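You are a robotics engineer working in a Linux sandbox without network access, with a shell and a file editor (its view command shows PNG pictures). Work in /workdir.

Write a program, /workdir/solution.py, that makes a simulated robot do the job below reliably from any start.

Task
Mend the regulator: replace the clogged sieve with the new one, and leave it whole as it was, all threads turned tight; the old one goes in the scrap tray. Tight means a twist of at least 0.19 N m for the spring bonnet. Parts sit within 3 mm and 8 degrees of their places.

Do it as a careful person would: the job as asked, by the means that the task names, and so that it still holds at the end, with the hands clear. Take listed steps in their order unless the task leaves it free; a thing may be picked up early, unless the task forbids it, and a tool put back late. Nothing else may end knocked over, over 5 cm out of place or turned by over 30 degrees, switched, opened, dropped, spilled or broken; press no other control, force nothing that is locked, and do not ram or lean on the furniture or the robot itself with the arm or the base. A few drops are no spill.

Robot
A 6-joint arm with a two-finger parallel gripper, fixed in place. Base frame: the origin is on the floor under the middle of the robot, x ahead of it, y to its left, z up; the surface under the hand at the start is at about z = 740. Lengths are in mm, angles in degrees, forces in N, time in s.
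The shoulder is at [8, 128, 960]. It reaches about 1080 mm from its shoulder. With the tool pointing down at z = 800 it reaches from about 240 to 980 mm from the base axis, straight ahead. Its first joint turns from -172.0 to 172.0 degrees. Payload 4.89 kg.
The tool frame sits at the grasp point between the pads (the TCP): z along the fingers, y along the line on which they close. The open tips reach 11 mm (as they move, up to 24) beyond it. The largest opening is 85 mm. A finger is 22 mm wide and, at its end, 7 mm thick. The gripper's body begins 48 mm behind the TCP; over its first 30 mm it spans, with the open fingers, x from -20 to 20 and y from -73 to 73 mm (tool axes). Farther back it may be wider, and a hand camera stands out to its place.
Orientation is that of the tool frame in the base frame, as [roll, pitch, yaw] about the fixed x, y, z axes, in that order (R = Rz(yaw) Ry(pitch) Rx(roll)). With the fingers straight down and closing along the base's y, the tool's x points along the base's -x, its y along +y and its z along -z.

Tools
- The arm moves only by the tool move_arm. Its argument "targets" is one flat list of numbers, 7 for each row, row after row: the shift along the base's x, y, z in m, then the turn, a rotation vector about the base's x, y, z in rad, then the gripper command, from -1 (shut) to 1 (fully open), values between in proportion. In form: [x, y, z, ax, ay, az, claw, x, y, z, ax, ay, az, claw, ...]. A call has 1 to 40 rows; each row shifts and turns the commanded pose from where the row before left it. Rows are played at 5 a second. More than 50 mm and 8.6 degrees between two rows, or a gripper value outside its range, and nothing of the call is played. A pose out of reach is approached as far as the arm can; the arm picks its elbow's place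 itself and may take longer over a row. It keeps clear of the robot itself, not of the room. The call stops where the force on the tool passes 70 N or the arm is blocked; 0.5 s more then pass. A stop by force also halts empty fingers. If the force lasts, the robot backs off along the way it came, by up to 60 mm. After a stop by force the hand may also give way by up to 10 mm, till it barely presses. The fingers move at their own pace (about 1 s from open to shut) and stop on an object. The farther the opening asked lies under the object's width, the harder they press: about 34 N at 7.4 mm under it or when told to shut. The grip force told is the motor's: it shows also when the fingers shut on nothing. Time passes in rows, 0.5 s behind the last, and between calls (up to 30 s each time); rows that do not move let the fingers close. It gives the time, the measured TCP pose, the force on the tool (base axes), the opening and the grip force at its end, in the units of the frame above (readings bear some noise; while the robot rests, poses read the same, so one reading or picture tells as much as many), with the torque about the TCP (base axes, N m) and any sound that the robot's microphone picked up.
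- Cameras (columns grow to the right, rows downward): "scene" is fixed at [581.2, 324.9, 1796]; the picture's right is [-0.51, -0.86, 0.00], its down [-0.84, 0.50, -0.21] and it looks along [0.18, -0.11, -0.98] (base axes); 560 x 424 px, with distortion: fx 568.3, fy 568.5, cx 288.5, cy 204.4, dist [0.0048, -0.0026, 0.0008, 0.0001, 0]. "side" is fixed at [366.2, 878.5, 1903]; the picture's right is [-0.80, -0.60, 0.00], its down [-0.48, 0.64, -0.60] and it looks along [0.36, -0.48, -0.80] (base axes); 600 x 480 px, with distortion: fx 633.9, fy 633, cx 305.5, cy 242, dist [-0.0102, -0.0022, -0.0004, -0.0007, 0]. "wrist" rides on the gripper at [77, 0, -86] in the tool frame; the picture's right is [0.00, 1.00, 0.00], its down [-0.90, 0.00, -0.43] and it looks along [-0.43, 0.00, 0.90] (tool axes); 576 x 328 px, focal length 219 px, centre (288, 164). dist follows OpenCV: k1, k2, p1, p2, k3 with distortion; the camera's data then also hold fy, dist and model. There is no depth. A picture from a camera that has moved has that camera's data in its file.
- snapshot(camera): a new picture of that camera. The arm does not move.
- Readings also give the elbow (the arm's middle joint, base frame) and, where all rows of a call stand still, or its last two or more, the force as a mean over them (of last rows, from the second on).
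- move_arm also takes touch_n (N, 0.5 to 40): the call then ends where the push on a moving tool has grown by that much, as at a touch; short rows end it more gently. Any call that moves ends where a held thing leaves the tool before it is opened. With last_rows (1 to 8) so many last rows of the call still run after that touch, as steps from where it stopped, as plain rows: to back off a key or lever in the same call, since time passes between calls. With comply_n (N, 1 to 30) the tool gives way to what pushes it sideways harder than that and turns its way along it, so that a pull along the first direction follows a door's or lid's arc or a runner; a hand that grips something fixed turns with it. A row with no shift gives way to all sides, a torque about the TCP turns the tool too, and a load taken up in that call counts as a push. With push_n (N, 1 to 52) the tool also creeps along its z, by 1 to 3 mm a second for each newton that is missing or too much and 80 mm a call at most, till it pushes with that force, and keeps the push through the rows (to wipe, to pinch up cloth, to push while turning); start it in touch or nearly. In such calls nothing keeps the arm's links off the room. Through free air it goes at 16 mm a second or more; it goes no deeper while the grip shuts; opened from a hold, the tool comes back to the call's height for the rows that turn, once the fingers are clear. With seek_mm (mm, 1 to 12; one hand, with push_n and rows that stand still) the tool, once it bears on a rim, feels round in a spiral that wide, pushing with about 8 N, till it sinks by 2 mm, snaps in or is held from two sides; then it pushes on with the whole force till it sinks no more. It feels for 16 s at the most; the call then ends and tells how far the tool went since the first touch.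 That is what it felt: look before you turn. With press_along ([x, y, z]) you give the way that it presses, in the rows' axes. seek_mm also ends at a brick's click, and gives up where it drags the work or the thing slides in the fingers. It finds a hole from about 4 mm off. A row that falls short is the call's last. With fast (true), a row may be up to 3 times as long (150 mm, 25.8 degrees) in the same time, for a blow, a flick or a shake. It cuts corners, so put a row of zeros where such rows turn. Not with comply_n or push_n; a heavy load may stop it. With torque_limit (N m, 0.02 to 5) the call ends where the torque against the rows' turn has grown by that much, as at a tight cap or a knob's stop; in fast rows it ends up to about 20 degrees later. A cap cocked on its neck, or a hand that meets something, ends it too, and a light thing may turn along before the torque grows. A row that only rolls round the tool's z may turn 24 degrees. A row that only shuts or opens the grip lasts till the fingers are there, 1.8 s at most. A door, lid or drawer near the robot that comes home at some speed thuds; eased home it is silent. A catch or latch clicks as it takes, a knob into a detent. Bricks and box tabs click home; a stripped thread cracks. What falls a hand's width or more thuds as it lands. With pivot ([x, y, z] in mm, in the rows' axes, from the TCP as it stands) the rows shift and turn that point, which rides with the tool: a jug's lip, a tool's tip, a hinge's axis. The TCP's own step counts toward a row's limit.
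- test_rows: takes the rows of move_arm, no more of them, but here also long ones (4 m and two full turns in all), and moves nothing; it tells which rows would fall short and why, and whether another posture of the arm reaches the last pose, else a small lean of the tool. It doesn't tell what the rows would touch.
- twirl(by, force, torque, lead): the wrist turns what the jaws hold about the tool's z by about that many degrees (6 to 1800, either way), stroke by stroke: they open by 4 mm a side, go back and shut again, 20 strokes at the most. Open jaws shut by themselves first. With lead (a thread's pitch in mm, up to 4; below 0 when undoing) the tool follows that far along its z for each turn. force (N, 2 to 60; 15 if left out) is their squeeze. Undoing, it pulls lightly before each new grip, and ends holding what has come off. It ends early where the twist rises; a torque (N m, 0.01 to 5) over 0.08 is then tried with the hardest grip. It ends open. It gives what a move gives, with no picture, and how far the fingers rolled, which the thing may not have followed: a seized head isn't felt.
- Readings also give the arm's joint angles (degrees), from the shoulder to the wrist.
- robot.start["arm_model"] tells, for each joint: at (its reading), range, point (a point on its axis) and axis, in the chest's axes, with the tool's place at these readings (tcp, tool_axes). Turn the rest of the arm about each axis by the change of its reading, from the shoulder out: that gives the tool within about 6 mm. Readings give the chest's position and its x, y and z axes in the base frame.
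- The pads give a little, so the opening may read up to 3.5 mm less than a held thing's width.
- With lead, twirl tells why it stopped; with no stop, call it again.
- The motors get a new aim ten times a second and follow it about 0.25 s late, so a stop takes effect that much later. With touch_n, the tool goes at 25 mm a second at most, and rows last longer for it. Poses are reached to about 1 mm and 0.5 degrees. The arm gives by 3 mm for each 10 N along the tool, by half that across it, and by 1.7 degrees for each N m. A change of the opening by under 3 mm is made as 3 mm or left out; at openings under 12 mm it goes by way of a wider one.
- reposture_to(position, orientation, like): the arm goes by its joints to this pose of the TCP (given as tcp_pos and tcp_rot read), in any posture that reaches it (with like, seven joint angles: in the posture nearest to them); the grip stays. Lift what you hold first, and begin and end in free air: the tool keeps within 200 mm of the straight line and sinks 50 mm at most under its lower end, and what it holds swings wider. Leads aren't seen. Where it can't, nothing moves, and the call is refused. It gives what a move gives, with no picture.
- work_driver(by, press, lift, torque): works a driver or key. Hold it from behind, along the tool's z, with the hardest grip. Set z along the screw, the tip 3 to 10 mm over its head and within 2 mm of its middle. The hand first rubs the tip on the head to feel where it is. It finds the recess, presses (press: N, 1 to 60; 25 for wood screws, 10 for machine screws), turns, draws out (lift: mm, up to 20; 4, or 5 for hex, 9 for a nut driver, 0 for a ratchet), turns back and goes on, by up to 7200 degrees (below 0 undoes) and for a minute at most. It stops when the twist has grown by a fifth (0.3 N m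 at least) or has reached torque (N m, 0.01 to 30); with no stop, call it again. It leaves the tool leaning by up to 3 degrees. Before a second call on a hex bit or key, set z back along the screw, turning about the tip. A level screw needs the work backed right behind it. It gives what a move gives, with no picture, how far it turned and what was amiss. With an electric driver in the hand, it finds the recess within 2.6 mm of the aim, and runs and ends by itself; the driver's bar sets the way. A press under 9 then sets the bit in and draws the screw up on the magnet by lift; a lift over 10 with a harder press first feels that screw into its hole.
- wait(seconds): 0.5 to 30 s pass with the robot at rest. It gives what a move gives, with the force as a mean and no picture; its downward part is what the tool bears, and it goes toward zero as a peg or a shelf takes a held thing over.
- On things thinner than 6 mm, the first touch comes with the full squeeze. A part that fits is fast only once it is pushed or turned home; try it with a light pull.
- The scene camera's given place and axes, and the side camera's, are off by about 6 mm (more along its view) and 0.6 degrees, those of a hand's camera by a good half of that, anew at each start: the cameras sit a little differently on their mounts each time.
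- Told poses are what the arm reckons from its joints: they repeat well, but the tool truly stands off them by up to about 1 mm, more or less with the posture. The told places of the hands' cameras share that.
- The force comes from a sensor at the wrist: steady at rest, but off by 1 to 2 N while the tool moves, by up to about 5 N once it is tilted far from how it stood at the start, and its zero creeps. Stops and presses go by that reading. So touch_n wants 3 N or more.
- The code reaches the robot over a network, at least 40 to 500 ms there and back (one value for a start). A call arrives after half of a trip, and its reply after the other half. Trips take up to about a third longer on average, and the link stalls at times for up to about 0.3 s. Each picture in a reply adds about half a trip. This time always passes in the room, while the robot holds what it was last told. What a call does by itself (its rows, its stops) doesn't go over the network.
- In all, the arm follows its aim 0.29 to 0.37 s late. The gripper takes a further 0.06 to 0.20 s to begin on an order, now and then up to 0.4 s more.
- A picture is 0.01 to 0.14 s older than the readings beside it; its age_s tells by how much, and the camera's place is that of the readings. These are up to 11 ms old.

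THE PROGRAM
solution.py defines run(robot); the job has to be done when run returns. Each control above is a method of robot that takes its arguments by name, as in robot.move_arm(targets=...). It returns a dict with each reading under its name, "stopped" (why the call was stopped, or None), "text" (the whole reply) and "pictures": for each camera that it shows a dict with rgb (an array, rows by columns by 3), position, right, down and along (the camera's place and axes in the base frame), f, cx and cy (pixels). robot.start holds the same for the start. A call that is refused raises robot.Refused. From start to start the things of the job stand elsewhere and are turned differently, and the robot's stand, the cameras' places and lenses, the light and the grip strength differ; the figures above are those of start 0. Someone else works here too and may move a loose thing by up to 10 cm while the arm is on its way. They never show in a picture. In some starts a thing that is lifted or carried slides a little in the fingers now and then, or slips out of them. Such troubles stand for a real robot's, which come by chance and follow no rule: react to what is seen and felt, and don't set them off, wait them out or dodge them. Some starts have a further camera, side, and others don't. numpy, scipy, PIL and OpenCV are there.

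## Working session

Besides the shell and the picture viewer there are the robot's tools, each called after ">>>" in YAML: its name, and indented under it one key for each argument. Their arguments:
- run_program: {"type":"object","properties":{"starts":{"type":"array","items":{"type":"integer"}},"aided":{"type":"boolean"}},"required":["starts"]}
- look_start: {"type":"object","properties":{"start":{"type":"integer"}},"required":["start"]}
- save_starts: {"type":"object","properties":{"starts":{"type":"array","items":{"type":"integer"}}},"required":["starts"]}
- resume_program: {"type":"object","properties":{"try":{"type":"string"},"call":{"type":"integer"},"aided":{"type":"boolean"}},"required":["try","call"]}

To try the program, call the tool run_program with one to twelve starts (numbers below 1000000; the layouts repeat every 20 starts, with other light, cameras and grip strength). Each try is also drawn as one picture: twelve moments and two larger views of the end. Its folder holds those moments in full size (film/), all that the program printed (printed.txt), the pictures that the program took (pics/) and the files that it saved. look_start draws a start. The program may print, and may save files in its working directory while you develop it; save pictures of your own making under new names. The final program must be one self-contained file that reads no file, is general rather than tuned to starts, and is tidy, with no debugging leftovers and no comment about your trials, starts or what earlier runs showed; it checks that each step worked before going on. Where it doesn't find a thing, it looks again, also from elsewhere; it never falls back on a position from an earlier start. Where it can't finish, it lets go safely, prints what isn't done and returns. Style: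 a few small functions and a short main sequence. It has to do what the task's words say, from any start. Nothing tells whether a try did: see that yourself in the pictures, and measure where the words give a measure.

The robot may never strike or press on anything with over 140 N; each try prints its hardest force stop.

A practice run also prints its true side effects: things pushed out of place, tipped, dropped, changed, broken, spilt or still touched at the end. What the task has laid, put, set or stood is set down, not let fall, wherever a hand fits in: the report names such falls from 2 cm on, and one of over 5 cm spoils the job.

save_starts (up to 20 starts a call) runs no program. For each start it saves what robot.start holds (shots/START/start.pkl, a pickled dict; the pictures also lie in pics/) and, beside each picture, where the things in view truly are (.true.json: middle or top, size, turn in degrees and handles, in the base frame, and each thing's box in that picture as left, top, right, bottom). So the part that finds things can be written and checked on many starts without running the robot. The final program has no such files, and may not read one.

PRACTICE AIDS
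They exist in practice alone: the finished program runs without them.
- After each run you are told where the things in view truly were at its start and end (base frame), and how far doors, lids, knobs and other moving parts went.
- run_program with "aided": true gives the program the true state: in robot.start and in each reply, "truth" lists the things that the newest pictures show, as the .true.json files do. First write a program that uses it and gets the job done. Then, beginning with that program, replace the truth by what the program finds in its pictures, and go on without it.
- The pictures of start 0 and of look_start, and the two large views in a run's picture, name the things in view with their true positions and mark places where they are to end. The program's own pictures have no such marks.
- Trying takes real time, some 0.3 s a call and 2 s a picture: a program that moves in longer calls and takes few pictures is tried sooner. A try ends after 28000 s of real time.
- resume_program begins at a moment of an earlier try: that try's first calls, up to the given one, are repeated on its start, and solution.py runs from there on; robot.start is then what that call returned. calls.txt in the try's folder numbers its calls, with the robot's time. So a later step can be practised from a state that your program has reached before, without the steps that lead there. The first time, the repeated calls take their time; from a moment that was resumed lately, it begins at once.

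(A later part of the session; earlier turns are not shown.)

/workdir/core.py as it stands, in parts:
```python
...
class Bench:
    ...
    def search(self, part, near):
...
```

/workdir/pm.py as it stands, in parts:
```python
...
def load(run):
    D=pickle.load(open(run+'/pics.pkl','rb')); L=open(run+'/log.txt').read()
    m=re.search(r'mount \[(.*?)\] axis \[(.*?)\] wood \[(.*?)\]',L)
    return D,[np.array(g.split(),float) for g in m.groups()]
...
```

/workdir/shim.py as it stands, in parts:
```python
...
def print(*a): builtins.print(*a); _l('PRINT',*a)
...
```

```bash
cd /workdir; sed -n 361,760p core.py
```

```text
    def go(self, *goal, **options):
        if not self.move(*goal, **options):
            raise Trouble(self.reading["stopped"] or "the arm fell short")

    def travel(self, position, yaw=0, lean=0, opening=None):
        """Rises first and sinks last."""
        self.take_stock()
        top = max(self.position[2], position[2])
        if top > self.position[2] + 10:
            self.go(reachable(self.position, top) if top > CRUISE else np.r_[self.position[:2], top])
        if top > position[2] + 10:
            self.go(reachable(position, top), yaw, lean, opening)
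        self.go(position, yaw, lean, opening)

    def shut(self, part):
        self.move(opening=part.width - 9, rest=2)
        if not self.holds(part):
            raise Trouble(f"the fingers missed the {part.name}")

    def holds(self, part):
        return self.reading["grip_force"] > 5 and -5 < self.reading["gripper_width"] - part.width < 12

    def release(self, part):
        self.move(opening=part.width + 20, rest=1)

    def twist(self):
        return self.reading["wrist_torque"][2]


def reachable(point, height):
    """The point at that height, drawn in to where the fingers can point down."""
    limit = REACH - 0.35 * max(height - CRUISE, 0)
    return np.r_[np.multiply(point[:2], min(1, limit / apart(point, (0, 0)))), height]


# ---------------------------------------------------------------- the job

class Bench:
    def __init__(self, robot):
        self.robot, self.hand = robot, Hand(robot)
        self.wood, self.mount, self.axis = None, np.zeros(6), None
        self.view, self.last, self.tray = None, {}, None
        self.bare = np.zeros(GRID.shape[:2])    # where bench or tray has been seen, so that a part could fall there

    def look(self, position=None, yaw=0):
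        if position is not None:
            self.hand.travel(position, yaw, 0, 85)
        picture = self.robot.snapshot(camera="wrist")["pictures"]["wrist"]
        if self.wood is None:
            self.wood = np.median(picture["rgb"][:130, 100:-100], axis=(0, 1))
        self.view = View(picture, self.wood, self.mount)
        if self.hand.position[2] > CRUISE + 50:
            self.bare = np.maximum(self.bare, self.view.plan("ground", TABLE, 8))
        return self.view

    def look_over(self, point, height):
        return self.look(reachable((point[0] + 50, point[1]), height))

    def survey(self, near=None):
        """Views of the whole bench, the nearest first."""
        stations = STATIONS if near is None else [near] + sorted(STATIONS, key=lambda s: apart(s, near))
        return (self.look(reachable(station, HIGH)) for station in stations)

    def find_regulator(self):
        for view in self.survey():
            for spot in marks(view, BONNET, BONNET.seat):
                pose = refine([view], BONNET, Pose(np.r_[spot, BONNET.seat]), (8, 8))
                if view.likeness(BONNET, pose) > 0.75:
                    again = self.look_over(pose.foot, HIGH)
                    pose = refine([again], BONNET, pose, (6, 6))
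                    if again.likeness(BONNET, pose) > 0.75:
                        with suppress(Trouble):
                            return self.measure_regulator(pose)
        raise Trouble("the regulator is not to be seen")

    def measure_regulator(self, pose):
        out, views = bearing(pose.foot), []
        for turn, ahead, inward, above in ((0, 0, 30, 225), (-90, 0, 30, 225), (-90, 55, 70, 140), (-90, 0, 0, 132),
                                           (0, 0, 0, 132), (90, 0, 0, 132), (90, 55, 70, 140), (90, 70, 30, 225)):
            position = pose.foot + ahead * towards(out + turn) - inward * towards(out) + above * UP
            views.append(self.look(position, out + turn))
        self.mount, self.axis = calibrate(views, pose)
        for part in (BONNET, VALVE, OLD_SIEVE):
            self.last[part] = self.seat(part)

    def seat(self, part):
        return Pose(np.r_[self.axis, part.seat], "regulator")

    def find_tray(self):
        def middle(view):
            red = view.plan("red", TRAY_FLOOR + 15, 30)
            return GRID[red > red.max() - 0.1].mean(0) if red.max() > 0.65 else None

        for view in self.survey(self.axis if self.tray is None else self.tray):
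            spot = middle(view)
            self.tray = None if spot is None else middle(self.look_over(spot, HIGH))
            if self.tray is not None:
                return np.r_[self.tray, TRAY_FLOOR]
        raise Trouble("the scrap tray is not to be seen")

    def free_spot(self, leaning=False):
        """A bare place near the regulator, with a free lane through it for a leaning hand."""
        covered = 1 - self.look(reachable(self.axis - [170, 0], HIGH)).plan("wood", TABLE, 35)
        cost = 30 * covered + np.linalg.norm(GRID - self.axis + [100, 0], axis=-1) / 100
        radius = np.linalg.norm(GRID, axis=-1)
        if leaning:
            lane = GRID @ [towards(LANE)[:2], towards(LANE + 90)[:2]] / radius[..., None]
            cost += sum(10 * on_plan(covered, GRID + length * lane) for length in (-80, 80, 160, 240))
        cost[(radius < 480) | (radius > 780)] = np.inf
        spot = GRID[np.unravel_index(cost.argmin(), cost.shape)]
        if on_plan(covered, spot) > 0.15:
            raise Trouble("there is no free place on the bench")
        return np.r_[spot, TABLE]

    def seated(self, part):
        """The part's pose in the regulator, if it is there."""
        views = [self.look(np.r_[self.axis, part.seat + part.shape[-1][2] + 48], yaw) for yaw in (70, 0)]
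        pose = refine(views, part, self.seat(part), (1, 1, 4))
        if apart(pose.foot, self.axis) < 4 and all(view.likeness(part, pose) > 0.6 for view in views):
            return pose

    def sighted(self, view, part):
        """Sightings that can't be the regulator, one of the other parts or a fixed thing."""
        taken = [self.axis] + [pose.foot for other, pose in self.last.items() if other is not part]
        return [pose for pose in sightings(view, part) if all(apart(pose.foot, spot) > 20 for spot in taken)
                and (not pose.tilt or on_plan(self.bare, grip_point(part, pose)) > 0.7)]

    def confirm(self, part, guess, height):
        """The part's pose as seen from right above a guess, if it is about there."""
        spot = mark_point(part, guess)
        poses = self.sighted(self.look_over(spot, height), part)
        return next((pose for pose in poses if apart(mark_point(part, pose), spot) < 45), None)

    def search(self, part, near):
        for _ in range(2):
            for view in self.survey(near):
                for pose in self.sighted(view, part)[:3]:
                    pose = self.confirm(part, pose, HIGH)
                    pose = pose and self.confirm(part, pose, CRUISE)
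                    if pose:
                        return pose
        raise Trouble(f"the {part.name} is not to be seen")

    def find(self, part):
        """Looks where the part was last, then in the regulator, then all over the bench."""
        last = self.last.get(part)
        pose = self.confirm(part, last, CRUISE) if last and last.place != "regulator" else None
        pose = pose or last and self.seated(part) or self.search(part, last.foot if last else self.axis)
        self.last[part] = pose
        return pose

    def astray(self, part, pose):
        """How far the part between the open fingers is off its pose: along them, and towards one of them."""
        view = self.look()
        seen = refine([view], part, pose, (2, 2))
        shown, due = view.agreement(part, seen)[part.mark[0]]
        if shown <= 0.3 * due:
            return np.full(2, np.inf)
        return np.abs([(seen.foot - pose.foot) @ towards(self.hand.yaw + turn) for turn in (0, 90)])

    def reach_for(self, part, pose, yaw=0, lean=0):
        """Brings the open fingers round a part, and makes sure that it is still there."""
        along, tcp = attitude(yaw, lean).apply(UP), grip_point(part, pose)
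        tcp += along / along[2] * max(0, floor(pose.place) + 29 - tcp[2])
        self.hand.travel(np.r_[tcp[:2], CRUISE], yaw, lean, part.width + (30 if pose.tilt else 20))
        self.hand.go(tcp, step=5, touch_n=10 if lean else 8)
        exact = not (pose.tilt or lean or part is OLD_SIEVE)
        if self.astray(part, pose).max() > (3.5 if exact else 50):
            raise Trouble(f"the {part.name} is no longer where it was")

    def lower(self, part, tcp, yaw, lean, place):
        """Carries the held part over to where the TCP belongs and lowers it till it stands."""
        hand, touch = self.hand, 9 if lean else 4       # a tilted hand feels less well
        hand.go(np.r_[hand.position[:2], part.carry], step=15)
        hand.go(np.r_[tcp[:2], part.carry], yaw, max(lean, 0), step=25)
        if lean < 0:
            hand.go(lean=lean)
        if hand.move(tcp + 45 * UP, step=5, touch_n=touch + 2):
            hand.move(tcp - 5 * UP, step=2, touch_n=touch)
        if place == "regulator" and hand.holds(part) and hand.position[2] > tcp[2] + 14:
            hand.move(rest=1, push_n=6, seek_mm=3)
        if not hand.holds(part):
            raise Trouble(f"the {part.name} slipped out")
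        if hand.position[2] > tcp[2] + 14:
            raise Trouble(f"the {part.name} does not go down")

    def let_go(self, part, pose):
        """Opens the fingers; a part that clings to one of them is gripped and let go anew."""
        self.hand.release(part)
        for _ in range(2):
            if self.astray(part, pose)[1] < 5:
                return
            self.hand.shut(part)
            self.hand.release(part)

    def carry(self, part, pose, yaw, lean, goal, new_yaw):
        """Takes a part and sets it down at the goal, or else back where it was."""
        hand, new_lean = self.hand, lean + goal.tilt - pose.tilt
        turn = attitude(new_yaw, new_lean) * attitude(yaw, lean).inv()
        try:
            self.reach_for(part, pose, yaw, lean)
            hand.shut(part)
            origin, closing = hand.position, towards(yaw + 90)
            held = [point - origin for point in (pose.foot, grip_point(part, pose))][bool(goal.tilt)]
            target = grip_point(part, goal) if goal.tilt else goal.foot
            try:
                self.lower(part, target - turn.apply(held - (held @ closing) * closing), new_yaw, new_lean, goal.place)
            except Trouble:
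                if hand.holds(part):
                    self.lower(part, origin, yaw, lean, pose.place)
                raise
            self.last[part] = goal
            self.let_go(part, goal)
        finally:
            self.withdraw(part)

    def stand_up(self, part, pose, yaw, lean):
        """Lays a toppled part along a free lane, takes it anew with a leaning hand and stands it there."""
        spot = self.free_spot(leaning=True)
        lane = bearing(spot) + LANE
        laid = lying(part, spot, lane + 180)
        new_yaw = nearest(yaw + laid.heading - pose.heading, bearing(spot), 180 if part.reversible else 360)
        self.carry(part, pose, yaw, lean, laid, new_yaw)
        self.carry(part, laid, lane, LEAN, Pose(spot), lane)

    def advance(self, part, pose, place, tried):
        """Moves a part to its place, or to the bench if it can't go there straight from where it is."""
        yaw, lean = grip_attitude(self.view, part, pose, tried)
        tried.append(yaw)
        if place == "tray":
            spot = self.find_tray()
            goal = lying(part, spot, pose.heading, place) if pose.tilt else Pose(spot, place)
            self.carry(part, pose, yaw, lean, goal, yaw)
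        elif pose.tilt:
            self.stand_up(part, pose, yaw, lean)
        elif lean:
            spot = self.free_spot(leaning=True)
            self.carry(part, pose, yaw, lean, Pose(spot), bearing(spot) + LANE - 180)
        else:
            self.carry(part, pose, yaw, lean, self.seat(part) if place == "regulator" else Pose(self.free_spot()), yaw)
        tried.clear()

    def in_the_way(self, part, pose):
        """A taller part that is parked so close that the hand would meet it."""
        for other in (BONNET, VALVE):
            if other is part or pose.place != "bench":
                return None
            if self.last[other].place == "bench" and apart(grip_point(other, self.last[other]), grip_point(part, pose)) < 75:
                return other

    def bring(self, part, place):
        """Moves a part to the bench, the tray or the regulator, until it is seen there."""
        tried = []
        for _ in range(TRIES):
            pose = self.find(part)
            high = pose.foot[2] - part.seat > (14 if part is BONNET else 3)
            if pose.place == place and not (place == "regulator" and high):
                return
            other = self.in_the_way(part, pose)
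            try:
                if other:
                    self.advance(other, self.find(other), "bench", [])
                else:
                    self.advance(part, pose, place, tried)
            except Trouble as trouble:
                print(f"Trying again: {trouble}")
        raise Trouble(f"the {part.name} would not go to the {place}")

    def stroke(self, sense, **guards):
        """Takes a new grip on the bonnet and turns it, following the thread; sense 1 undoes it."""
        hand, middle = self.hand, self.hand.reading["joint angles"][0]
        hand.release(BONNET)
        hand.go(np.r_[self.axis, hand.position[2]], lean=0)
        hand.go(yaw=middle - sense * STROKE / 2)
        hand.shut(BONNET)
        return hand.move(hand.position + sense * STROKE / 360 * PITCH * UP, middle + sense * STROKE / 2, **guards)

    def unscrew(self):
        hand = self.hand
        self.reach_for(BONNET, self.find(BONNET))
        for count in range(1, 11):
            self.stroke(1)
            if count * STROKE % 360 == 0:
                held = hand.position
                free = hand.move(held + 7 * UP, step=1.5, touch_n=7)
                hand.move(held, step=2)
                if free:
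                    return self.withdraw()
        raise Trouble("the bonnet does not come loose")

    def snug(self):
        """Turns on in small steps, and gives the highest steady twist."""
        twists = []
        while len(twists) < 10 and max(twists, default=0) < TIGHT_AIM:
            self.hand.move(yaw=self.hand.yaw - 3.5, rest=3)
            twists.append(self.hand.twist())
        return max(twists)

    def screw_down(self):
        self.reach_for(BONNET, self.last[BONNET])
        for count in range(1, 10):
            stopped = not self.stroke(-1, torque_limit=0.3)
            if (stopped or count * STROKE > THREAD) and self.snug() > TIGHT:
                self.withdraw()
                if abs(self.find(BONNET).foot[2] - BONNET.seat) > 3:
                    raise Trouble("the bonnet has jammed before its seat")
                return
        raise Trouble("the bonnet does not get tight")

    def withdraw(self, part=BONNET):
        if self.hand.opening < part.width:
            self.hand.release(part)
        self.hand.move(np.r_[self.hand.position[:2], max(CRUISE, self.hand.position[2])], step=15)


def run(robot):
    bench = Bench(robot)
    steps = [
        ("find the regulator", bench.find_regulator),
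        ("find the new sieve", lambda: bench.find(NEW_SIEVE)),
        ("unscrew the bonnet", bench.unscrew),
        ("lift off the bonnet", lambda: bench.bring(BONNET, "bench")),
        ("lift out the valve", lambda: bench.bring(VALVE, "bench")),
        ("scrap the clogged sieve", lambda: bench.bring(OLD_SIEVE, "tray")),
        ("put in the new sieve", lambda: bench.bring(NEW_SIEVE, "regulator")),
        ("put back the valve", lambda: bench.bring(VALVE, "regulator")),
        ("put on the bonnet", lambda: bench.bring(BONNET, "regulator")),
        ("screw the bonnet tight", bench.screw_down),
        ("see that the clogged sieve is in the tray", lambda: bench.bring(OLD_SIEVE, "tray")),
    ]
    try:
        while steps:
            steps[0][1]()
            steps.pop(0)
        print("The regulator is mended.")
    except (Trouble, robot.Refused) as trouble:
        print(f"Stopped: {trouble}. Not done: {', '.join(name for name, _ in steps)}.")
    bench.withdraw()
```

```bash
cd /workdir; cat shim.py; echo ------; cat drop.py; echo -----; cat sm.sh; ls runs | tail -20
```

```text
# ======== debug shim
import builtins, pickle, traceback, time as _t
_LOG=open('log.txt','w'); _PICS=[]
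def _l(*a): builtins.print(*a,file=_LOG,flush=True)
def print(*a): builtins.print(*a); _l('PRINT',*a)
_N={'bonnet':'spring bonnet','valve':'valve cartridge'}
class _R:
    def __init__(s,r): s.r=r; s.start=r.start; s.Refused=r.Refused; s.truth=[]; s.t=0; s.n=0
    def __getattr__(s,k):
        def f(**kw):
            res=getattr(s.r,k)(**kw); s.t=res.get('time_s',s.t); s.n+=1
            if k=='snapshot':
                s.truth=res.get('truth',[]); _PICS.append(dict(t=s.t,pic=res['pictures'][kw['camera']],truth=s.truth))
            return res
        return f
def _fmt(x):
    if isinstance(x,Pose): return f'<{x.place} {x.foot.round(1)} t{x.tilt:.0f} h{x.heading:.0f}>'
    if isinstance(x,Part): return x.name
    if isinstance(x,np.ndarray): return str(x.round(1))
    if isinstance(x,float): return f'{x:.2f}'
    return '' if isinstance(x,View) else str(x)
def _wrap(name):
    old=getattr(Bench,name)
    def f(self,*a,**k):
        try: out=old(self,*a,**k)
        except Trouble as e: _l(f'{self.robot.t:6.1f} #{self.robot.n}',name,*map(_fmt,a),'TROUBLE',e); raise
        extra=''
        if isinstance(out,Pose) and a and isinstance(a[0],Part):
            T=[t for t in self.robot.truth if t['name']==_N.get(a[0].name,a[0].name)]
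            extra=f'L {self.view.likeness(a[0],out):.2f} pic {len(_PICS)-1}'
            if T: extra+=f" ERR {(out.foot-[*T[0]['centre'][:2],T[0]['foot_top_z'][0]]).round(1)} tilt {T[0]['tilt']}"
        if name=='astray':
            q=self.view.agreement(a[0],a[1])[a[0].mark[0]]; extra=f'share {q[0]/max(q[1],1):.2f} pic {len(_PICS)-1}'
        if name=='measure_regulator': extra=f'mount {self.mount.round(2)} axis {self.axis.round(2)} wood {self.wood}'
        if name=='lower': extra=f'high {self.hand.position[2]-a[1][2]:.1f} off {(self.hand.position-a[1])[:2].round(1)}'
        if name!='reach_for': _l(f'{self.robot.t:6.1f} #{self.robot.n}',name,*map(_fmt,a),'->',_fmt(out),extra)
        return out
    setattr(Bench,name,f)
for _n in 'measure_regulator find_tray free_spot seated confirm search astray reach_for lower stroke snug unscrew'.split():
    if hasattr(Bench,_n): _wrap(_n)
_mv=Hand.move
def _move(self,*a,**k):
    goal=a[0] if a and a[0] is not None else self.position
    ok=_mv(self,*a,**k); r=self.reading
    _l(f"      mv {r['time_s']} {'ok' if ok else 'NO'} {r['tcp_pos']} d {(self.position-goal).round(1)} y{self.yaw:.0f} l{self.lean:.1f} w {r['gripper_width']} g {r['grip_force']} F {r['contact_force']} T {r['wrist_torque'][2]} j7 {r['joint angles'][-1]}",{q:v for q,v in k.items() if q not in('step','rest','opening','yaw','lean')} or '',(r['stopped'] or '')[:70])
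    return ok
Hand.move=_move
_run=run
def run(robot):
    t0=_t.process_time()
    try: _run(_R(robot))
    except Exception: _l(traceback.format_exc()); builtins.print(traceback.format_exc()[-600:])
    finally:
        _l('cpu',_t.process_time()-t0); pickle.dump(_PICS,open('pics.pkl','wb'))
------


# ======== practice harness: lets parts fall once
_rng=[None]; _dropped=set(); _lower=Bench.lower
def _droplower(self,part,tcp,yaw,lean,place):
    if _rng[0] is None: _rng[0]=np.random.default_rng(int(abs(self.mount[0])*1e4))
    g=_rng[0]; h=self.hand
    if part in DROP and part not in _dropped and lean==0 and (part is not BONNET or place=='regulator'):
        _dropped.add(part); h.go(np.r_[h.position[:2],part.carry],step=15)
        xy=(h.position+(tcp-h.position)*(g.uniform(.35,.6) if part is OLD_SIEVE else g.uniform(0,.2)))[:2]
        h.go(np.r_[xy,part.carry],step=25)
        h.go(np.r_[xy,g.uniform(870,910)],yaw+g.uniform(-60,60),g.uniform(-20,20),step=25); h.move(opening=85,rest=2); _l('DROPPED',part.name); raise Trouble('practice drop')
    return _lower(self,part,tcp,yaw,lean,place)
Bench.lower=_droplower
DROP=(OLD_SIEVE,NEW_SIEVE,BONNET)
-----
# short log: sm.sh run [from-pattern]
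grep -v '  mv' $1/log.txt | grep -v ' stroke ' | sed -n "/${2:-.}/,\$p" | sed 's/<bench //g; s/ t0 h0//g; s/  */ /g' | cut -c1-${3:-150}
015_start55
015_start58
016_start47
017_start47
018_start43
018_start44
018_start45
018_start46
018_start52
018_start58
019_start45
020_start45
021_start45
022_start45
023_start43
023_start44
023_start45
023_start46
023_start52
023_start58
```

```bash
cd /workdir; cat core.py shim.py > solution.py; python3 -c "import solution" && rm -f log.txt; echo ok
```

```text
ok
```

>>> run_program:
  starts: [45,47,52,58,60,67]
  aided: true

```text
start 45: the program ran to its end; ended at 603 s after 249 calls; force stops 0; side effects: none; picture: runs/024_start45/film.png
truly, at the start (base frame, mm): new sieve middle [712.0, 624.0, 762.0], turned 141.0 degrees; spring bonnet middle [730.0, 390.0, 865.0], turned -90.0 degrees; scrap top [700.0, 110.0, 744.0], turned -90.0 degrees
truly, at the end (base frame, mm): new sieve middle [730.0, 390.0, 814.0], turned 22.0 degrees; spring bonnet middle [730.0, 390.0, 865.0], turned -89.0 degrees; clogged sieve middle [701.0, 111.0, 766.0], turned -90.0 degrees; scrap top [700.0, 110.0, 744.0], turned -90.0 degrees; scrap tray middle [700.0, 110.0, 755.0], turned -90.0 degrees; regulator leaflet middle [971.0, 370.0, 873.0], turned -73.0 degrees; yellow parts bin middle [1020.0, -90.0, 770.0], turned -90.0 degrees
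The regulator is mended.

start 47: the program ran to its end; ended at 511 s after 245 calls; force stops 0; side effects: none; picture: runs/024_start47/film.png
truly, at the start (base frame, mm): new sieve middle [766.0, 602.0, 762.0], turned -114.0 degrees; spring bonnet middle [730.0, 290.0, 865.0], turned -90.0 degrees; scrap top [700.0, 10.0, 744.0], turned -90.0 degrees
truly, at the end (base frame, mm): new sieve middle [730.0, 290.0, 814.0], turned 140.0 degrees; spring bonnet middle [730.0, 290.0, 865.0], turned -90.0 degrees; clogged sieve middle [701.0, 9.0, 766.0], turned -90.0 degrees; scrap top [700.0, 10.0, 744.0], turned -90.0 degrees; scrap tray middle [700.0, 10.0, 755.0], turned -90.0 degrees; yellow parts bin middle [1020.0, -190.0, 770.0], turned -90.0 degrees
The regulator is mended.

start 52: the program ran to its end; ended at 511 s after 239 calls; force stops 0; side effects: none; picture: runs/024_start52/film.png
truly, at the start (base frame, mm): new sieve middle [527.0, 650.0, 762.0], turned 115.0 degrees; spring bonnet middle [680.0, 590.0, 865.0], turned -90.0 degrees; scrap top [650.0, 310.0, 744.0], turned -90.0 degrees
truly, at the end (base frame, mm): new sieve middle [681.0, 590.0, 814.0], turned 112.0 degrees; spring bonnet middle [680.0, 590.0, 865.0], turned -93.0 degrees; clogged sieve middle [651.0, 313.0, 766.0], turned -90.0 degrees; scrap top [650.0, 310.0, 744.0], turned -90.0 degrees; scrap tray middle [650.0, 310.0, 755.0], turned -90.0 degrees; regulator leaflet middle [986.0, 552.0, 873.0], turned -70.0 degrees; yellow parts bin middle [970.0, 110.0, 770.0], turned -90.0 degrees
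Trying again: stopped in row 8: the held thing left the tool; the commanded pose is now the measured one
The regulator is mended.

start 58: the program ran to its end; ended at 552 s after 231 calls; force stops 0; side effects: none; picture: runs/024_start58/film.png
truly, at the start (base frame, mm): new sieve middle [751.0, 296.0, 762.0], turned 139.0 degrees; spring bonnet middle [680.0, 190.0, 865.0], turned -90.0 degrees; scrap top [650.0, -90.0, 744.0], turned -90.0 degrees; scrap tray middle [650.0, -90.0, 755.0], turned -90.0 degrees
truly, at the end (base frame, mm): new sieve middle [680.0, 190.0, 814.0], turned 136.0 degrees; spring bonnet middle [680.0, 190.0, 865.0], turned -94.0 degrees; clogged sieve middle [653.0, -90.0, 766.0], turned -90.0 degrees; scrap top [650.0, -90.0, 744.0], turned -90.0 degrees; scrap tray middle [650.0, -90.0, 755.0], turned -90.0 degrees; regulator leaflet middle [963.0, 163.0, 873.0], turned -70.0 degrees; yellow parts bin middle [970.0, -290.0, 770.0], turned -90.0 degrees
The regulator is mended.

start 60: the program ran to its end; ended at 508 s after 246 calls; force stops 0; side effects: none; picture: runs/024_start60/film.png
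truly, at the start (base frame, mm): new sieve middle [849.0, 489.0, 762.0], turned -90.0 degrees; spring bonnet middle [780.0, 290.0, 865.0], turned -90.0 degrees; scrap top [750.0, 10.0, 744.0], turned -90.0 degrees
truly, at the end (base frame, mm): new sieve middle [780.0, 290.0, 814.0], turned 154.0 degrees; spring bonnet middle [780.0, 290.0, 865.0], turned -112.0 degrees; clogged sieve middle [753.0, 11.0, 766.0], turned -90.0 degrees; scrap top [750.0, 10.0, 744.0], turned -90.0 degrees; scrap tray middle [750.0, 10.0, 755.0], turned -90.0 degrees; yellow parts bin middle [1070.0, -190.0, 770.0], turned -90.0 degrees
The regulator is mended.

start 67: the program ran to its end; ended at 787 s after 313 calls; force stops 0; side effects: none; picture: runs/024_start67/film.png
truly, at the start (base frame, mm): new sieve middle [766.0, 602.0, 762.0], turned -114.0 degrees; spring bonnet middle [730.0, 290.0, 865.0], turned -90.0 degrees; scrap top [700.0, 10.0, 744.0], turned -90.0 degrees
truly, at the end (base frame, mm): 
Trying again: the new sieve is no longer where it was
Trying again: stopped in row 7: the held thing left the tool; the commanded pose is now the measured one
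The regulator is mended.
```

```bash
cd /workdir; ./sm.sh runs/024_start67 | cut -c1-170; ls runs/024_start67
```

```text
 41.3 #24 measure_regulator [734. 292.6 813. ]> -> None mount [-3.21 -3.57 -1.11 -0.07 -0.16 -0.45] axis [730.99 290.84] wood [199. 166. 119.]
 52.5 #29 confirm new sieve [768.2 605.8 740. ]> 1100.00 -> [768.8 604.2 740. ]> L 0.85 pic 11 ERR [2.8 2.2 0. ] tilt 0
 57.5 #32 confirm new sieve [768.8 604.2 740. ]> 960.00 -> [767.5 604. 740. ]> L 0.93 pic 12 ERR [1.5 2. 0. ] tilt 0
 57.5 #32 search new sieve [731. 290.8] -> [767.5 604. 740. ]> L 0.93 pic 12 ERR [1.5 2. 0. ] tilt 0
 66.1 #36 seated bonnet -> <regulator [730. 290.7 812. ]> L 0.98 pic 14 ERR [ 0. 0.7 -1. ] tilt 0
 73.4 #39 astray bonnet <regulator [730. 290.7 812. ]> -> [0.6 0.7] share 0.92 pic 15
 153.6 #68 unscrew -> None 
 161.6 #72 seated bonnet -> <regulator [730.6 290.6 818. ]> L 0.98 pic 17 ERR [ 0.6 0.6 -1. ] tilt 0
 167.1 #75 free_spot -> [590. 292. 740.] 
 177.0 #79 astray bonnet <regulator [730.6 290.6 818. ]> -> [0.2 0.4] share 0.94 pic 19
 198.6 #84 lower bonnet [590.4 292. 813. ] 0 0.00 bench -> None high -0.2 off [ 0.4 -0.1]
 200.2 #86 astray bonnet [590. 292. 740.]> -> [0.3 0.5] share 0.93 pic 20
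 206.1 #89 confirm bonnet [590. 292. 740.]> 960.00 -> [590.2 293. 740. ]> L 0.95 pic 21 ERR [0.2 1. 0. ] tilt 0
 215.9 #94 seated valve -> <regulator [731. 291. 799.2]> L 0.89 pic 23 ERR [ 1. 1. -0.8] tilt 0
 221.7 #97 free_spot -> [586. 176. 740.] 
 232.8 #101 astray valve <regulator [731. 291. 799.2]> -> [0.5 0.2] share 0.94 pic 25
 252.9 #106 lower valve [585.7 176. 791.4] 0 0.00 bench -> None high -0.6 off [0.2 0.3]
 254.5 #108 astray valve [586. 176. 740.]> -> [0.7 0.8] share 0.87 pic 26
 260.7 #111 confirm valve [586. 176. 740.]> 960.00 -> [586. 176.8 740. ]> L 0.80 pic 27 ERR [1. 0.8 0. ] tilt 0
 270.9 #116 seated clogged sieve -> <regulator [730.2 290.6 793.5]> L 0.99 pic 29 ERR [0.2 0.6 1.5] tilt 0
 280.1 #121 find_tray -> [702. 12. 744.] 
 292.2 #125 astray clogged sieve <regulator [730.2 290.6 793.5]> -> [0.6 0.1] share 0.99 pic 32
 312.4 #130 lower clogged sieve [702.2 12. 801.1] 0 0.00 tray -> None high 1.8 off [1. 0.]
 314.0 #132 astray clogged sieve <tray [702. 12. 744.]> -> [2. 0.4] share 0.80 pic 33
 319.9 #135 confirm clogged sieve <tray [702. 12. 744.]> 960.00 -> <tray [704.5 12.8 744. ]> L 1.00 pic 34 ERR [1.5 0.8 0. ] tilt 0
 326.1 #137 confirm new sieve [767.5 604. 740. ]> 960.00 -> [768. 604. 740.]> L 0.93 pic 35 ERR [2. 2. 0.] tilt 0
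 332.7 #140 free_spot -> [586. 472. 740.] 
 347.4 #144 astray new sieve [768. 604. 740.]> -> [inf inf] share 0.00 pic 37
 347.4 #144 reach_for new sieve [768. 604. 740.]> 38.18 30 TROUBLE the new sieve is no longer where it was
PRINT Trying again: the new sieve is no longer where it was
 354.4 #147 confirm new sieve [768. 604. 740.]> 960.00 -> None 
 365.1 #152 seated new sieve -> None 
 374.5 #157 confirm new sieve [693.8 585. 740. ]> 1100.00 -> [693.5 585.2 740. ]> L 0.88 pic 42 ERR [2.5 2.2 0. ] tilt 0
 379.6 #160 confirm new sieve [693.5 585.2 740. ]> 960.00 -> [691.8 584.5 740. ]> L 0.95 pic 43 ERR [0.8 1.5 0. ] tilt 0
 379.6 #160 search new sieve [768. 604. 740.] -> [691.8 584.5 740. ]> L 0.95 pic 43 ERR [0.8 1.5 0. ] tilt 0
 386.6 #163 free_spot -> [590. 472. 740.] 
 401.2 #167 astray new sieve [691.8 584.5 740. ]> -> [0.2 0.8] share 0.69 pic 45
 406.4 #169 lower new sieve [589.8 472.4 789.9] -61.34 30.00 bench TROUBLE stopped in row 7: the held thing left the tool; the commanded pose is now t
PRINT Trying again: stopped in row 7: the held thing left the tool; the commanded pose is now the measured one
 413.9 #173 confirm new sieve [691.8 584.5 740. ]> 960.00 -> None 
 424.4 #178 seated new sieve -> None 
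 434.0 #183 confirm new sieve [700. 605.2 757.5] t90 h76> 1100.00 -> [699.1 606.8 757.5] t90 h75> L 0.92 pic 50 ERR [ -3.9 -19.2 20.5] tilt 90
 439.0 #186 confirm new sieve [699.1 606.8 757.5] t90 h75> 960.00 -> [701. 604.9 757.5] t90 h80> L 0.93 pic 51 ERR [ -2. -21.1 20.5] tilt 90
 439.0 #186 search new sieve [691.8 584.5 740. ] -> [701. 604.9 757.5] t90 h80> L 0.93 pic 51 ERR [ -2. -21.1 20.5] tilt 90
 446.3 #189 free_spot -> [590. 476. 740.] 
 462.3 #193 astray new sieve [701. 604.9 757.5] t90 h80> -> [1.9 2.2] share 0.56 pic 53
 484.7 #198 lower new sieve [589.8 476.4 769.9] 118.90 30 bench -> None high -0.4 off [ 0.2 -0.4]
 486.2 #200 astray new sieve [575.5 502.3 757.5] t90 h299> -> [ 0.5 10. ] share 0.41 pic 54
 491.1 #203 astray new sieve [575.5 502.3 757.5] t90 h299> -> [1.5 0.2] share 0.64 pic 55
 506.5 #207 astray new sieve [575.5 502.3 757.5] t90 h299> -> [1.3 0.2] share 0.65 pic 56
 530.7 #213 lower new sieve [584.4 486.2 769.6] 118.90 -60.00 bench -> None high -1.4 off [0.6 0.2]
 533.0 #215 astray new sieve [590. 476. 740.]> -> [1.5 0.8] share 0.64 pic 57
 542.6 #218 confirm new sieve [590. 476. 740.]> 960.00 -> [592. 476.5 740. ]> L 0.99 pic 58 ERR [1. 1.5 0. ] tilt 180
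 554.0 #221 astray new sieve [592. 476.5 740. ]> -> [0.1 0.3] share 0.74 pic 59
 572.4 #226 lower new sieve [731.1 290.8 841.7] 0 0.00 regulator -> None high 5.8 off [ 0. -0.2]
 574.3 #228 astray new sieve <regulator [731. 290.8 792. ]> -> [0.4 0.5] share 0.91 pic 60
 587.5 #234 seated new sieve -> <regulator [730.5 290.4 792.5]> L 0.99 pic 62
 592.6 #237 confirm valve [586. 176.8 740. ]> 960.00 -> [586.5 177. 740. ]> L 0.77 pic 63
 603.4 #240 astray valve [586.5 177. 740. ]> -> [0.1 0.2] share 0.90 pic 64
 621.9 #245 lower valve [731.3 290.8 850. ] 0 0.00 regulator -> None high -0.1 off [-0.5 -0.7]
 623.5 #247 astray valve <regulator [731. 290.8 800. ]> -> [0.5 0.5] share 0.96 pic 65
 635.8 #253 seated valve -> <regulator [730.6 290.3 799. ]> L 0.90 pic 67 ERR [ 0.6 0.3 -1. ] tilt 0
 640.0 #256 confirm bonnet [590.2 293. 740. ]> 960.00 -> [590. 292.5 740. ]> L 0.94 pic 68 ERR [0. 0.5 0. ] tilt 0
 649.7 #259 astray bonnet [590. 292.5 740. ]> -> [0.1 0.2] share 0.94 pic 69
 668.0 #264 lower bonnet [730.9 290.8 885.7] 0 0.00 regulator -> None high 6.1 off [-0.9 -0.3]
 670.0 #266 astray bonnet <regulator [731. 290.8 813. ]> -> [4.2 0.6] share 0.84 pic 70
 680.4 #271 seated bonnet -> <regulator [730.4 290.8 818. ]> L 0.98 pic 72
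 686.9 #274 astray bonnet <regulator [730.4 290.8 818. ]> -> [0.4 0.2] share 0.93 pic 73
 765.3 #304 snug -> 0.64 
 780.3 #310 seated bonnet -> <regulator [730. 290.3 812.9]> L 0.98 pic 75
 784.4 #312 confirm clogged sieve <tray [704.5 12.8 744. ]> 960.00 -> <tray [704. 12.2 744. ]> L 1.00 pic 76
PRINT The regulator is mended.
cpu 12.898340536
calls.txt
film
film.png
log.txt
pics
pics.pkl
printed.txt
solution.py
```

View /workdir/runs/024_start67/film.png

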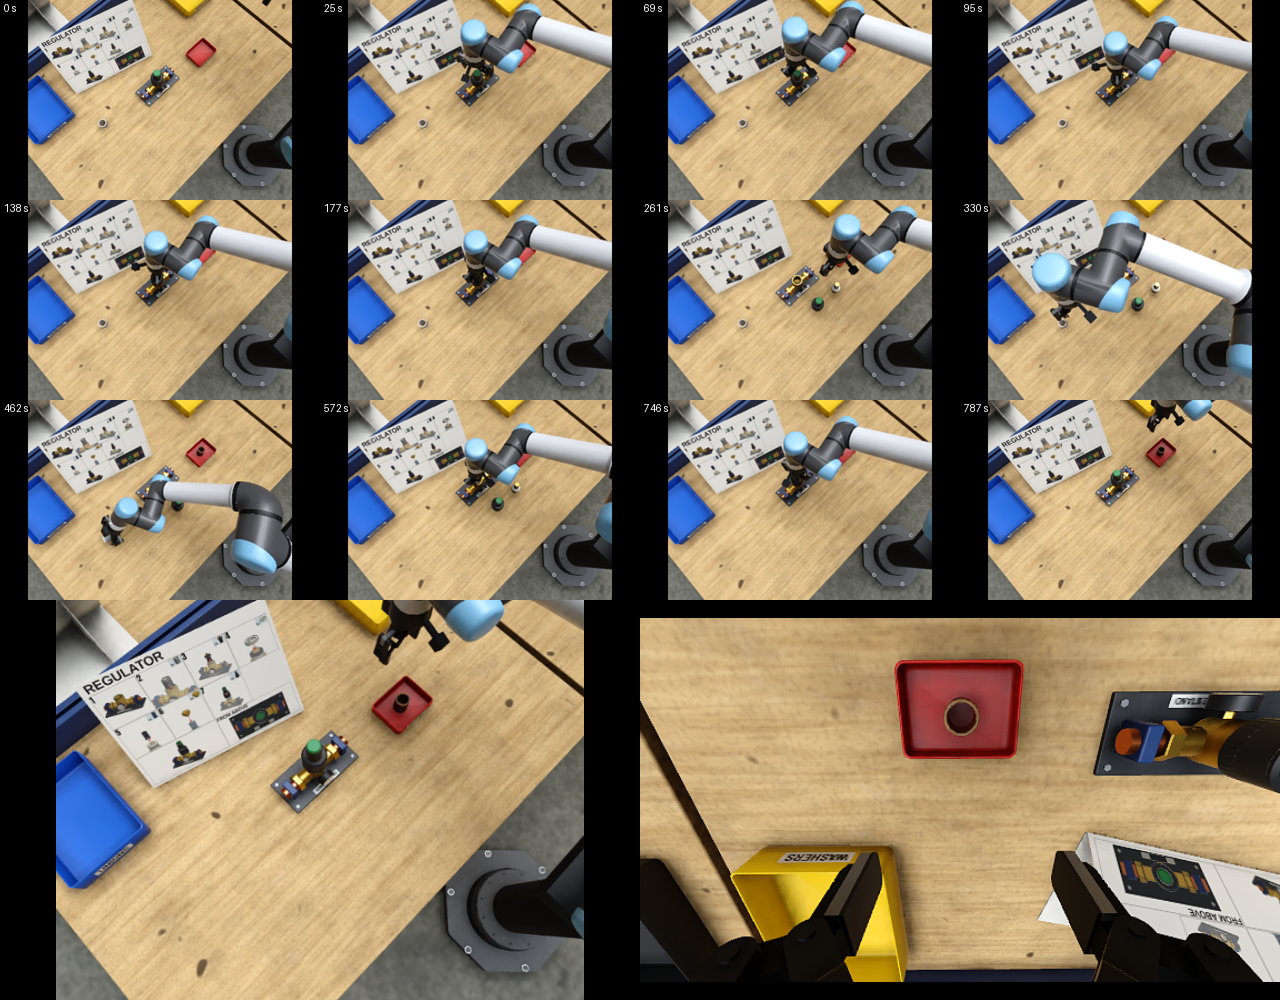

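```bash
cd /workdir; python3 - <<'E'
import pickle
P=pickle.load(open('runs/024_start67/pics.pkl','rb'))
for i in range(56,66):
    print(i,P[i]['t'],[(t['name'],t['centre'],t.get('tilt')) for t in P[i]['truth']] if P[i]['truth'] else P[i]['truth'])
print([t for t in P[58]['truth'] if 'sieve' in t['name']])
E
grep -n -B14 'snug' runs/024_start67/log.txt | cut -c1-200; for s in 45 47 52 58 60; do grep -E 'lower new sieve|snug' runs/024_start$s/log.txt | cut -c1-150; done; ls runs/024_start67/pics | tail -8
```

```text
294-      mv 738.0 ok [731.2, 290.8, 887.2] d [ 0.1  0.4 -0.2] y157 l0.0 w 54.7 g 0.1 F [-0.7, -0.2, 0.5] T 0.0 j7 -143.8  
295-      mv 740.1 ok [731.2, 290.2, 887.7] d [ 0.  -0.6  0.5] y157 l0.0 w 35.8 g 25.8 F [-1.8, -2.5, 1.1] T 0.0 j7 -143.7  
296-      mv 744.0 NO [730.2, 290.8, 886.4] d [-1.   0.6  0.3] y-72 l-0.1 w 35.8 g 26.1 F [-1.4, 1.8, 0.4] T -0.22 j7 85.3 {'torque_limit': 0.3} stopped in row 15: the torque grew by the amount asked;
297- 744.0 #294 stroke -1 -> False 
298-      mv 746.1 ok [730.2, 290.8, 886.4] d [0. 0. 0.] y-76 l-0.1 w 35.8 g 26.0 F [-2.6, 1.5, 0.8] T 0.24 j7 85.9  
299-      mv 748.2 ok [730.3, 290.8, 886.4] d [0.1 0.  0. ] y-79 l-0.1 w 35.8 g 25.7 F [-2.8, 1.7, 0.3] T 0.28 j7 89.3  
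300-      mv 750.4 ok [730.3, 290.8, 886.4] d [0. 0. 0.] y-83 l-0.1 w 35.8 g 25.7 F [-3.1, 1.6, 0.5] T 0.33 j7 92.7  
301-      mv 752.5 ok [730.4, 290.5, 886.4] d [ 0.1 -0.3  0. ] y-86 l-0.1 w 35.8 g 26.6 F [-3.2, 1.1, 0.9] T 0.34 j7 96.1  
302-      mv 754.6 ok [730.5, 289.6, 886.2] d [ 0.1 -0.9 -0.2] y-90 l-0.1 w 35.8 g 25.9 F [-1.6, -1.9, 0.2] T 0.33 j7 99.6  
303-      mv 756.7 ok [730.5, 289.5, 886.2] d [ 0.  -0.1  0. ] y-93 l-0.1 w 35.8 g 26.1 F [-1.1, -1.0, 0.2] T 0.33 j7 103.1  
304-      mv 758.9 ok [730.2, 288.5, 886.4] d [-0.3 -1.   0.2] y-97 l-0.1 w 35.5 g 25.0 F [-1.7, -3.0, 0.4] T 0.35 j7 106.6  
305-      mv 761.0 ok [730.3, 289.7, 886.3] d [ 0.1  1.2 -0.1] y-100 l-0.1 w 35.2 g 25.2 F [-2.2, -1.3, 0.4] T 0.2 j7 110.4  
306-      mv 763.2 ok [730.2, 290.5, 886.4] d [-0.1  0.8  0.1] y-104 l-0.1 w 34.9 g 23.4 F [0.2, 2.1, 0.6] T 0.15 j7 114.1  
307-      mv 765.3 ok [730.1, 289.5, 886.6] d [-0.1 -1.   0.2] y-107 l-0.1 w 34.9 g 23.9 F [-1.9, -0.9, 0.0] T 0.64 j7 116.8  
308: 765.3 #304 snug -> 0.64 
 355.0 #148 lower new sieve [518.  184.2 789.9] -80.44 30.00 bench -> None high -0.1 off [-0.3 -0.4]
 404.3 #167 lower new sieve [729.8 390.8 842.4] 0 0.00 regulator -> None high 5.8 off [ 0.4 -0.5]
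 583.0 #240 snug -> 0.45 
 304.6 #148 lower new sieve [518. 184. 789.] -80.44 30.00 bench -> None high 0.0 off [ 0.2 -0.6]
 340.4 #162 lower new sieve [729.6 289.5 845.4] 0 0.00 regulator -> None high 2.7 off [-0.2  0.2]
 495.0 #236 snug -> 0.47 
 308.8 #145 lower new sieve [679.1 590.3 841.6] -15 0.00 regulator -> None high 6.4 off [-0.3  0.4]
 494.1 #230 snug -> 0.49 
 348.5 #146 lower new sieve [680.7 189.2 842.8] 0 0.00 regulator -> None high 5.7 off [-1.5  0.4]
 532.0 #222 snug -> 0.47 
 301.0 #148 lower new sieve [566.  196.  789.7] -80.90 30.00 bench -> None high 0.1 off [0.1 0.7]
 335.2 #161 lower new sieve [780.1 289.1 841.8] 0 0.00 regulator -> None high 6.3 off [-0.   0.1]
 491.1 #237 snug -> 0.56 
321_wrist.json
321_wrist.png
357_wrist.json
357_wrist.png
359_wrist.json
359_wrist.png
361_wrist.json
361_wrist.pngTraceback (most recent call last):
  File "<stdin>", line 4, in <module>
KeyError: 'centre'
```

```bash
cd /workdir; python3 - <<'E'
import pickle
P=pickle.load(open('runs/024_start67/pics.pkl','rb'))
for i in range(56,66):
    print(i,P[i]['t'],[(t['name'],t.get('centre'),t.get('tilt')) for t in P[i]['truth']] if P[i]['truth'] else P[i]['truth'])
print([t for t in P[58]['truth'] if 'sieve' in t['name']])
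E
grep -B8 'snug' runs/024_start60/log.txt | cut -c1-170
```

```text
56 506.5 [('new sieve', [586.0, 482.0, 758.0], 90), ('spring bonnet', [590.0, 292.0, 792.0], 0), ('scrap', None, None), ('regulator leaflet', [1013.0, 375.0, 873.0], 0)]
57 533.0 [('new sieve', [591.0, 475.0, 762.0], 180), ('valve cartridge', [585.0, 176.0, 770.0], 0), ('spring bonnet', [590.0, 292.0, 792.0], 0), ('scrap', None, None), ('regulator leaflet', [1013.0, 375.0, 873.0], 0)]
58 542.6 [('new sieve', [591.0, 475.0, 762.0], 180), ('valve cartridge', [585.0, 176.0, 770.0], 0), ('slip ring', [585.0, 176.0, 789.0], 0), ('valve spring', [585.0, 176.0, 808.0], 0), ('spring bonnet', [590.0, 292.0, 792.0], 0), ('scrap', None, None), ('regulator leaflet', [1013.0, 375.0, 873.0], 0)]
59 554.0 [('new sieve', [591.0, 475.0, 762.0], 180), ('spring bonnet', [590.0, 292.0, 792.0], 0), ('scrap', None, None), ('regulator leaflet', [1013.0, 375.0, 873.0], 0)]
60 574.3 []
61 583.4 []
62 587.5 []
63 592.6 []
64 603.4 []
65 623.5 [('new sieve', [730.0, 290.0, 814.0], 180), ('valve cartridge', [730.0, 290.0, 830.0], 0), ('slip ring', [730.0, 290.0, 849.0], 0), ('valve spring', [730.0, 290.0, 868.0], 0), ('spring plate', [730.0, 290.0, 888.0], 0), ('spring bonnet', [590.0, 292.0, 792.0], 0), ('scrap', None, None), ('regulator leaflet', [1013.0, 375.0, 873.0], 0), ('scrap tray', [700.0, 10.0, 755.0], 0)]
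[{'name': 'new sieve', 'centre': [591.0, 475.0, 762.0], 'size': [35.0, 35.0, 45.0], 'yaw': 96.0, 'tilt': 180, 'foot_top_z': [740.0, 785.0]}]
      mv 479.1 ok [779.9, 290.0, 886.1] d [-0.3  1.1  0. ] y-60 l0.1 w 35.7 g 30.8 F [1.3, -0.1, -0.1] T 0.23 j7 71.3  
      mv 480.8 ok [779.9, 290.0, 886.1] d [0. 0. 0.] y-64 l0.1 w 35.7 g 31.2 F [0.2, -0.5, 0.1] T 0.28 j7 74.8  
      mv 482.6 ok [779.9, 290.0, 886.0] d [ 0.   0.  -0.1] y-67 l0.1 w 35.7 g 30.4 F [0.2, -0.2, -0.1] T 0.31 j7 78.3  
      mv 484.2 ok [779.9, 290.0, 886.0] d [0. 0. 0.] y-71 l0.1 w 35.7 g 30.5 F [0.2, 0.3, -0.7] T 0.36 j7 81.7  
      mv 486.0 ok [779.9, 290.0, 886.0] d [0. 0. 0.] y-74 l0.1 w 35.7 g 30.6 F [0.1, -0.1, -0.4] T 0.31 j7 85.1  
      mv 487.7 ok [779.9, 290.2, 886.0] d [0.  0.2 0. ] y-78 l0.1 w 35.7 g 29.8 F [0.3, 0.3, -0.8] T 0.4 j7 88.7  
      mv 489.4 ok [779.9, 290.4, 886.0] d [0.  0.2 0. ] y-81 l0.1 w 35.3 g 29.2 F [0.6, 0.6, -0.6] T 0.33 j7 92.1  
      mv 491.1 ok [779.9, 290.4, 886.0] d [0. 0. 0.] y-85 l0.1 w 34.6 g 28.7 F [-0.1, -0.5, 0.1] T 0.56 j7 95.1  
 491.1 #237 snug -> 0.56 
```

```bash
cd /workdir; python3 - <<'E'
import pickle, numpy as np, cv2
P=pickle.load(open('runs/024_start67/pics.pkl','rb'))
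def crop(i,pt,s=40,z=5):
    p=P[i]['pic']; d=np.array(pt)-p['position']; u=d@p['right']/(d@p['along'])*p['f']+p['cx']; v=d@p['down']/(d@p['along'])*p['f']+p['cy']
    im=cv2.getRectSubPix(p['rgb'],(2*s,2*s),(float(u),float(v)))
    im=cv2.resize(im,(400,400),interpolation=cv2.INTER_CUBIC); cv2.putText(im,str(i),(5,20),0,0.7,(255,0,0),2); return im
ims=[crop(45,(691,583,762),60),crop(59,(591,475,762),60),crop(53,(703,626,758),70),crop(55,(586,482,758),70),crop(56,(586,482,758),70),crop(57,(591,475,762),70)]
cv2.imwrite('v/a.png',np.vstack([np.hstack(ims[:3]),np.hstack(ims[3:])])[...,::-1])
E
```

```text
(no output)
```

View /workdir/v/a.png

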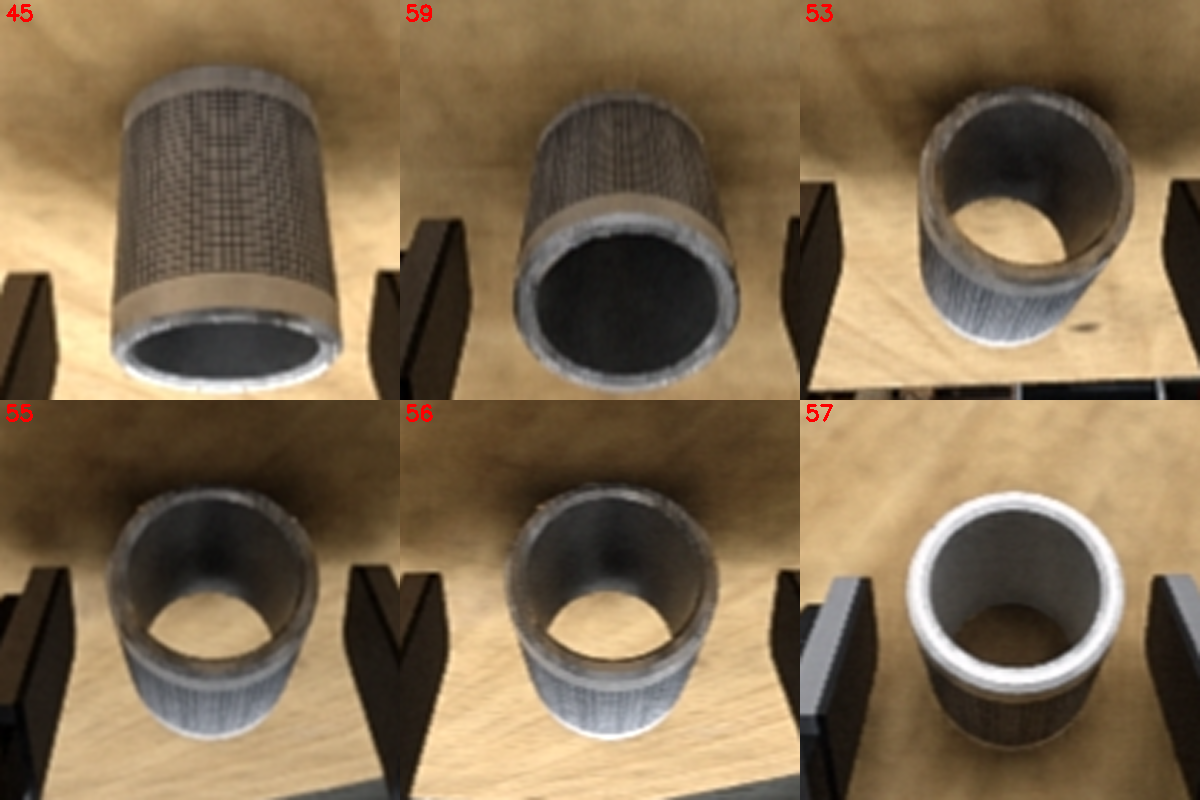

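```bash
cd /workdir; python3 - <<'E'
import re,glob,pickle
for f in sorted(glob.glob('runs/0(15|24)_*'))+sorted(glob.glob('runs/015_*'))+sorted(glob.glob('runs/024_*')):
    L=open(f+'/log.txt').read().split('\n')
    idx=[i for i,l in enumerate(L) if ' snug ' in l]
    if not idx: continue
    i=idx[-1]; j=i-1
    while ' mv ' in L[j]: j-=1
    T=[re.search(r' T (\S+)',l).group(1) for l in L[j+1:i]]
    g=re.search(r' g (\S+)',L[i-1]).group(1)
    P=pickle.load(open(f+'/pics.pkl','rb'))
    y=[t['yaw'] for p in P[-3:] for t in p['truth'] if t['name']=='spring bonnet']
    print(f[5:],'g',g,'T',' '.join(T),'yaw',y[-1:], len(idx), L[j][-10:])
E
```

```text
015_start40 g 38.4 T 0.26 0.28 0.34 0.35 0.46 yaw [-90.0] 1  -> False 
015_start43 g 22.7 T 0.28 0.3 0.35 0.28 0.2 0.13 0.32 0.38 0.35 0.5 yaw [-100.0] 1  -> False 
015_start44 g 40.8 T 0.15 0.21 0.27 0.3 0.34 0.35 0.51 yaw [-91.0] 1  -> False 
015_start46 g 17.8 T 0.42 yaw [-101.0] 1  -> False 
015_start48 g 32.9 T 0.31 0.36 0.37 0.79 yaw [-96.0] 1  -> False 
015_start49 g 38.5 T 0.27 0.29 0.34 0.32 0.97 yaw [-109.0] 1  -> False 
015_start50 g 41.7 T 0.24 0.29 0.32 0.36 0.35 0.61 yaw [-93.0] 1  -> False 
015_start55 g 39.5 T 0.25 0.29 0.23 0.36 0.55 yaw [-94.0] 1  -> False 
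024_start45 g 35.6 T 0.25 0.27 0.32 0.34 0.45 yaw [-89.0] 1  -> False 
024_start47 g 39.3 T 0.23 0.27 0.32 0.36 0.36 0.47 yaw [-90.0] 1  -> False 
024_start52 g 27.0 T 0.17 0.24 0.27 0.31 0.33 0.38 0.37 0.49 yaw [-93.0] 1  -> False 
024_start58 g 27.1 T 0.14 0.19 0.24 0.28 0.32 0.35 0.35 0.47 yaw [-94.0] 1  -> False 
024_start60 g 28.7 T 0.23 0.28 0.31 0.36 0.31 0.4 0.33 0.56 yaw [-112.0] 1  -> False 
024_start67 g 23.9 T 0.24 0.28 0.33 0.34 0.33 0.33 0.35 0.2 0.15 0.64 yaw [] 1  -> False 
```

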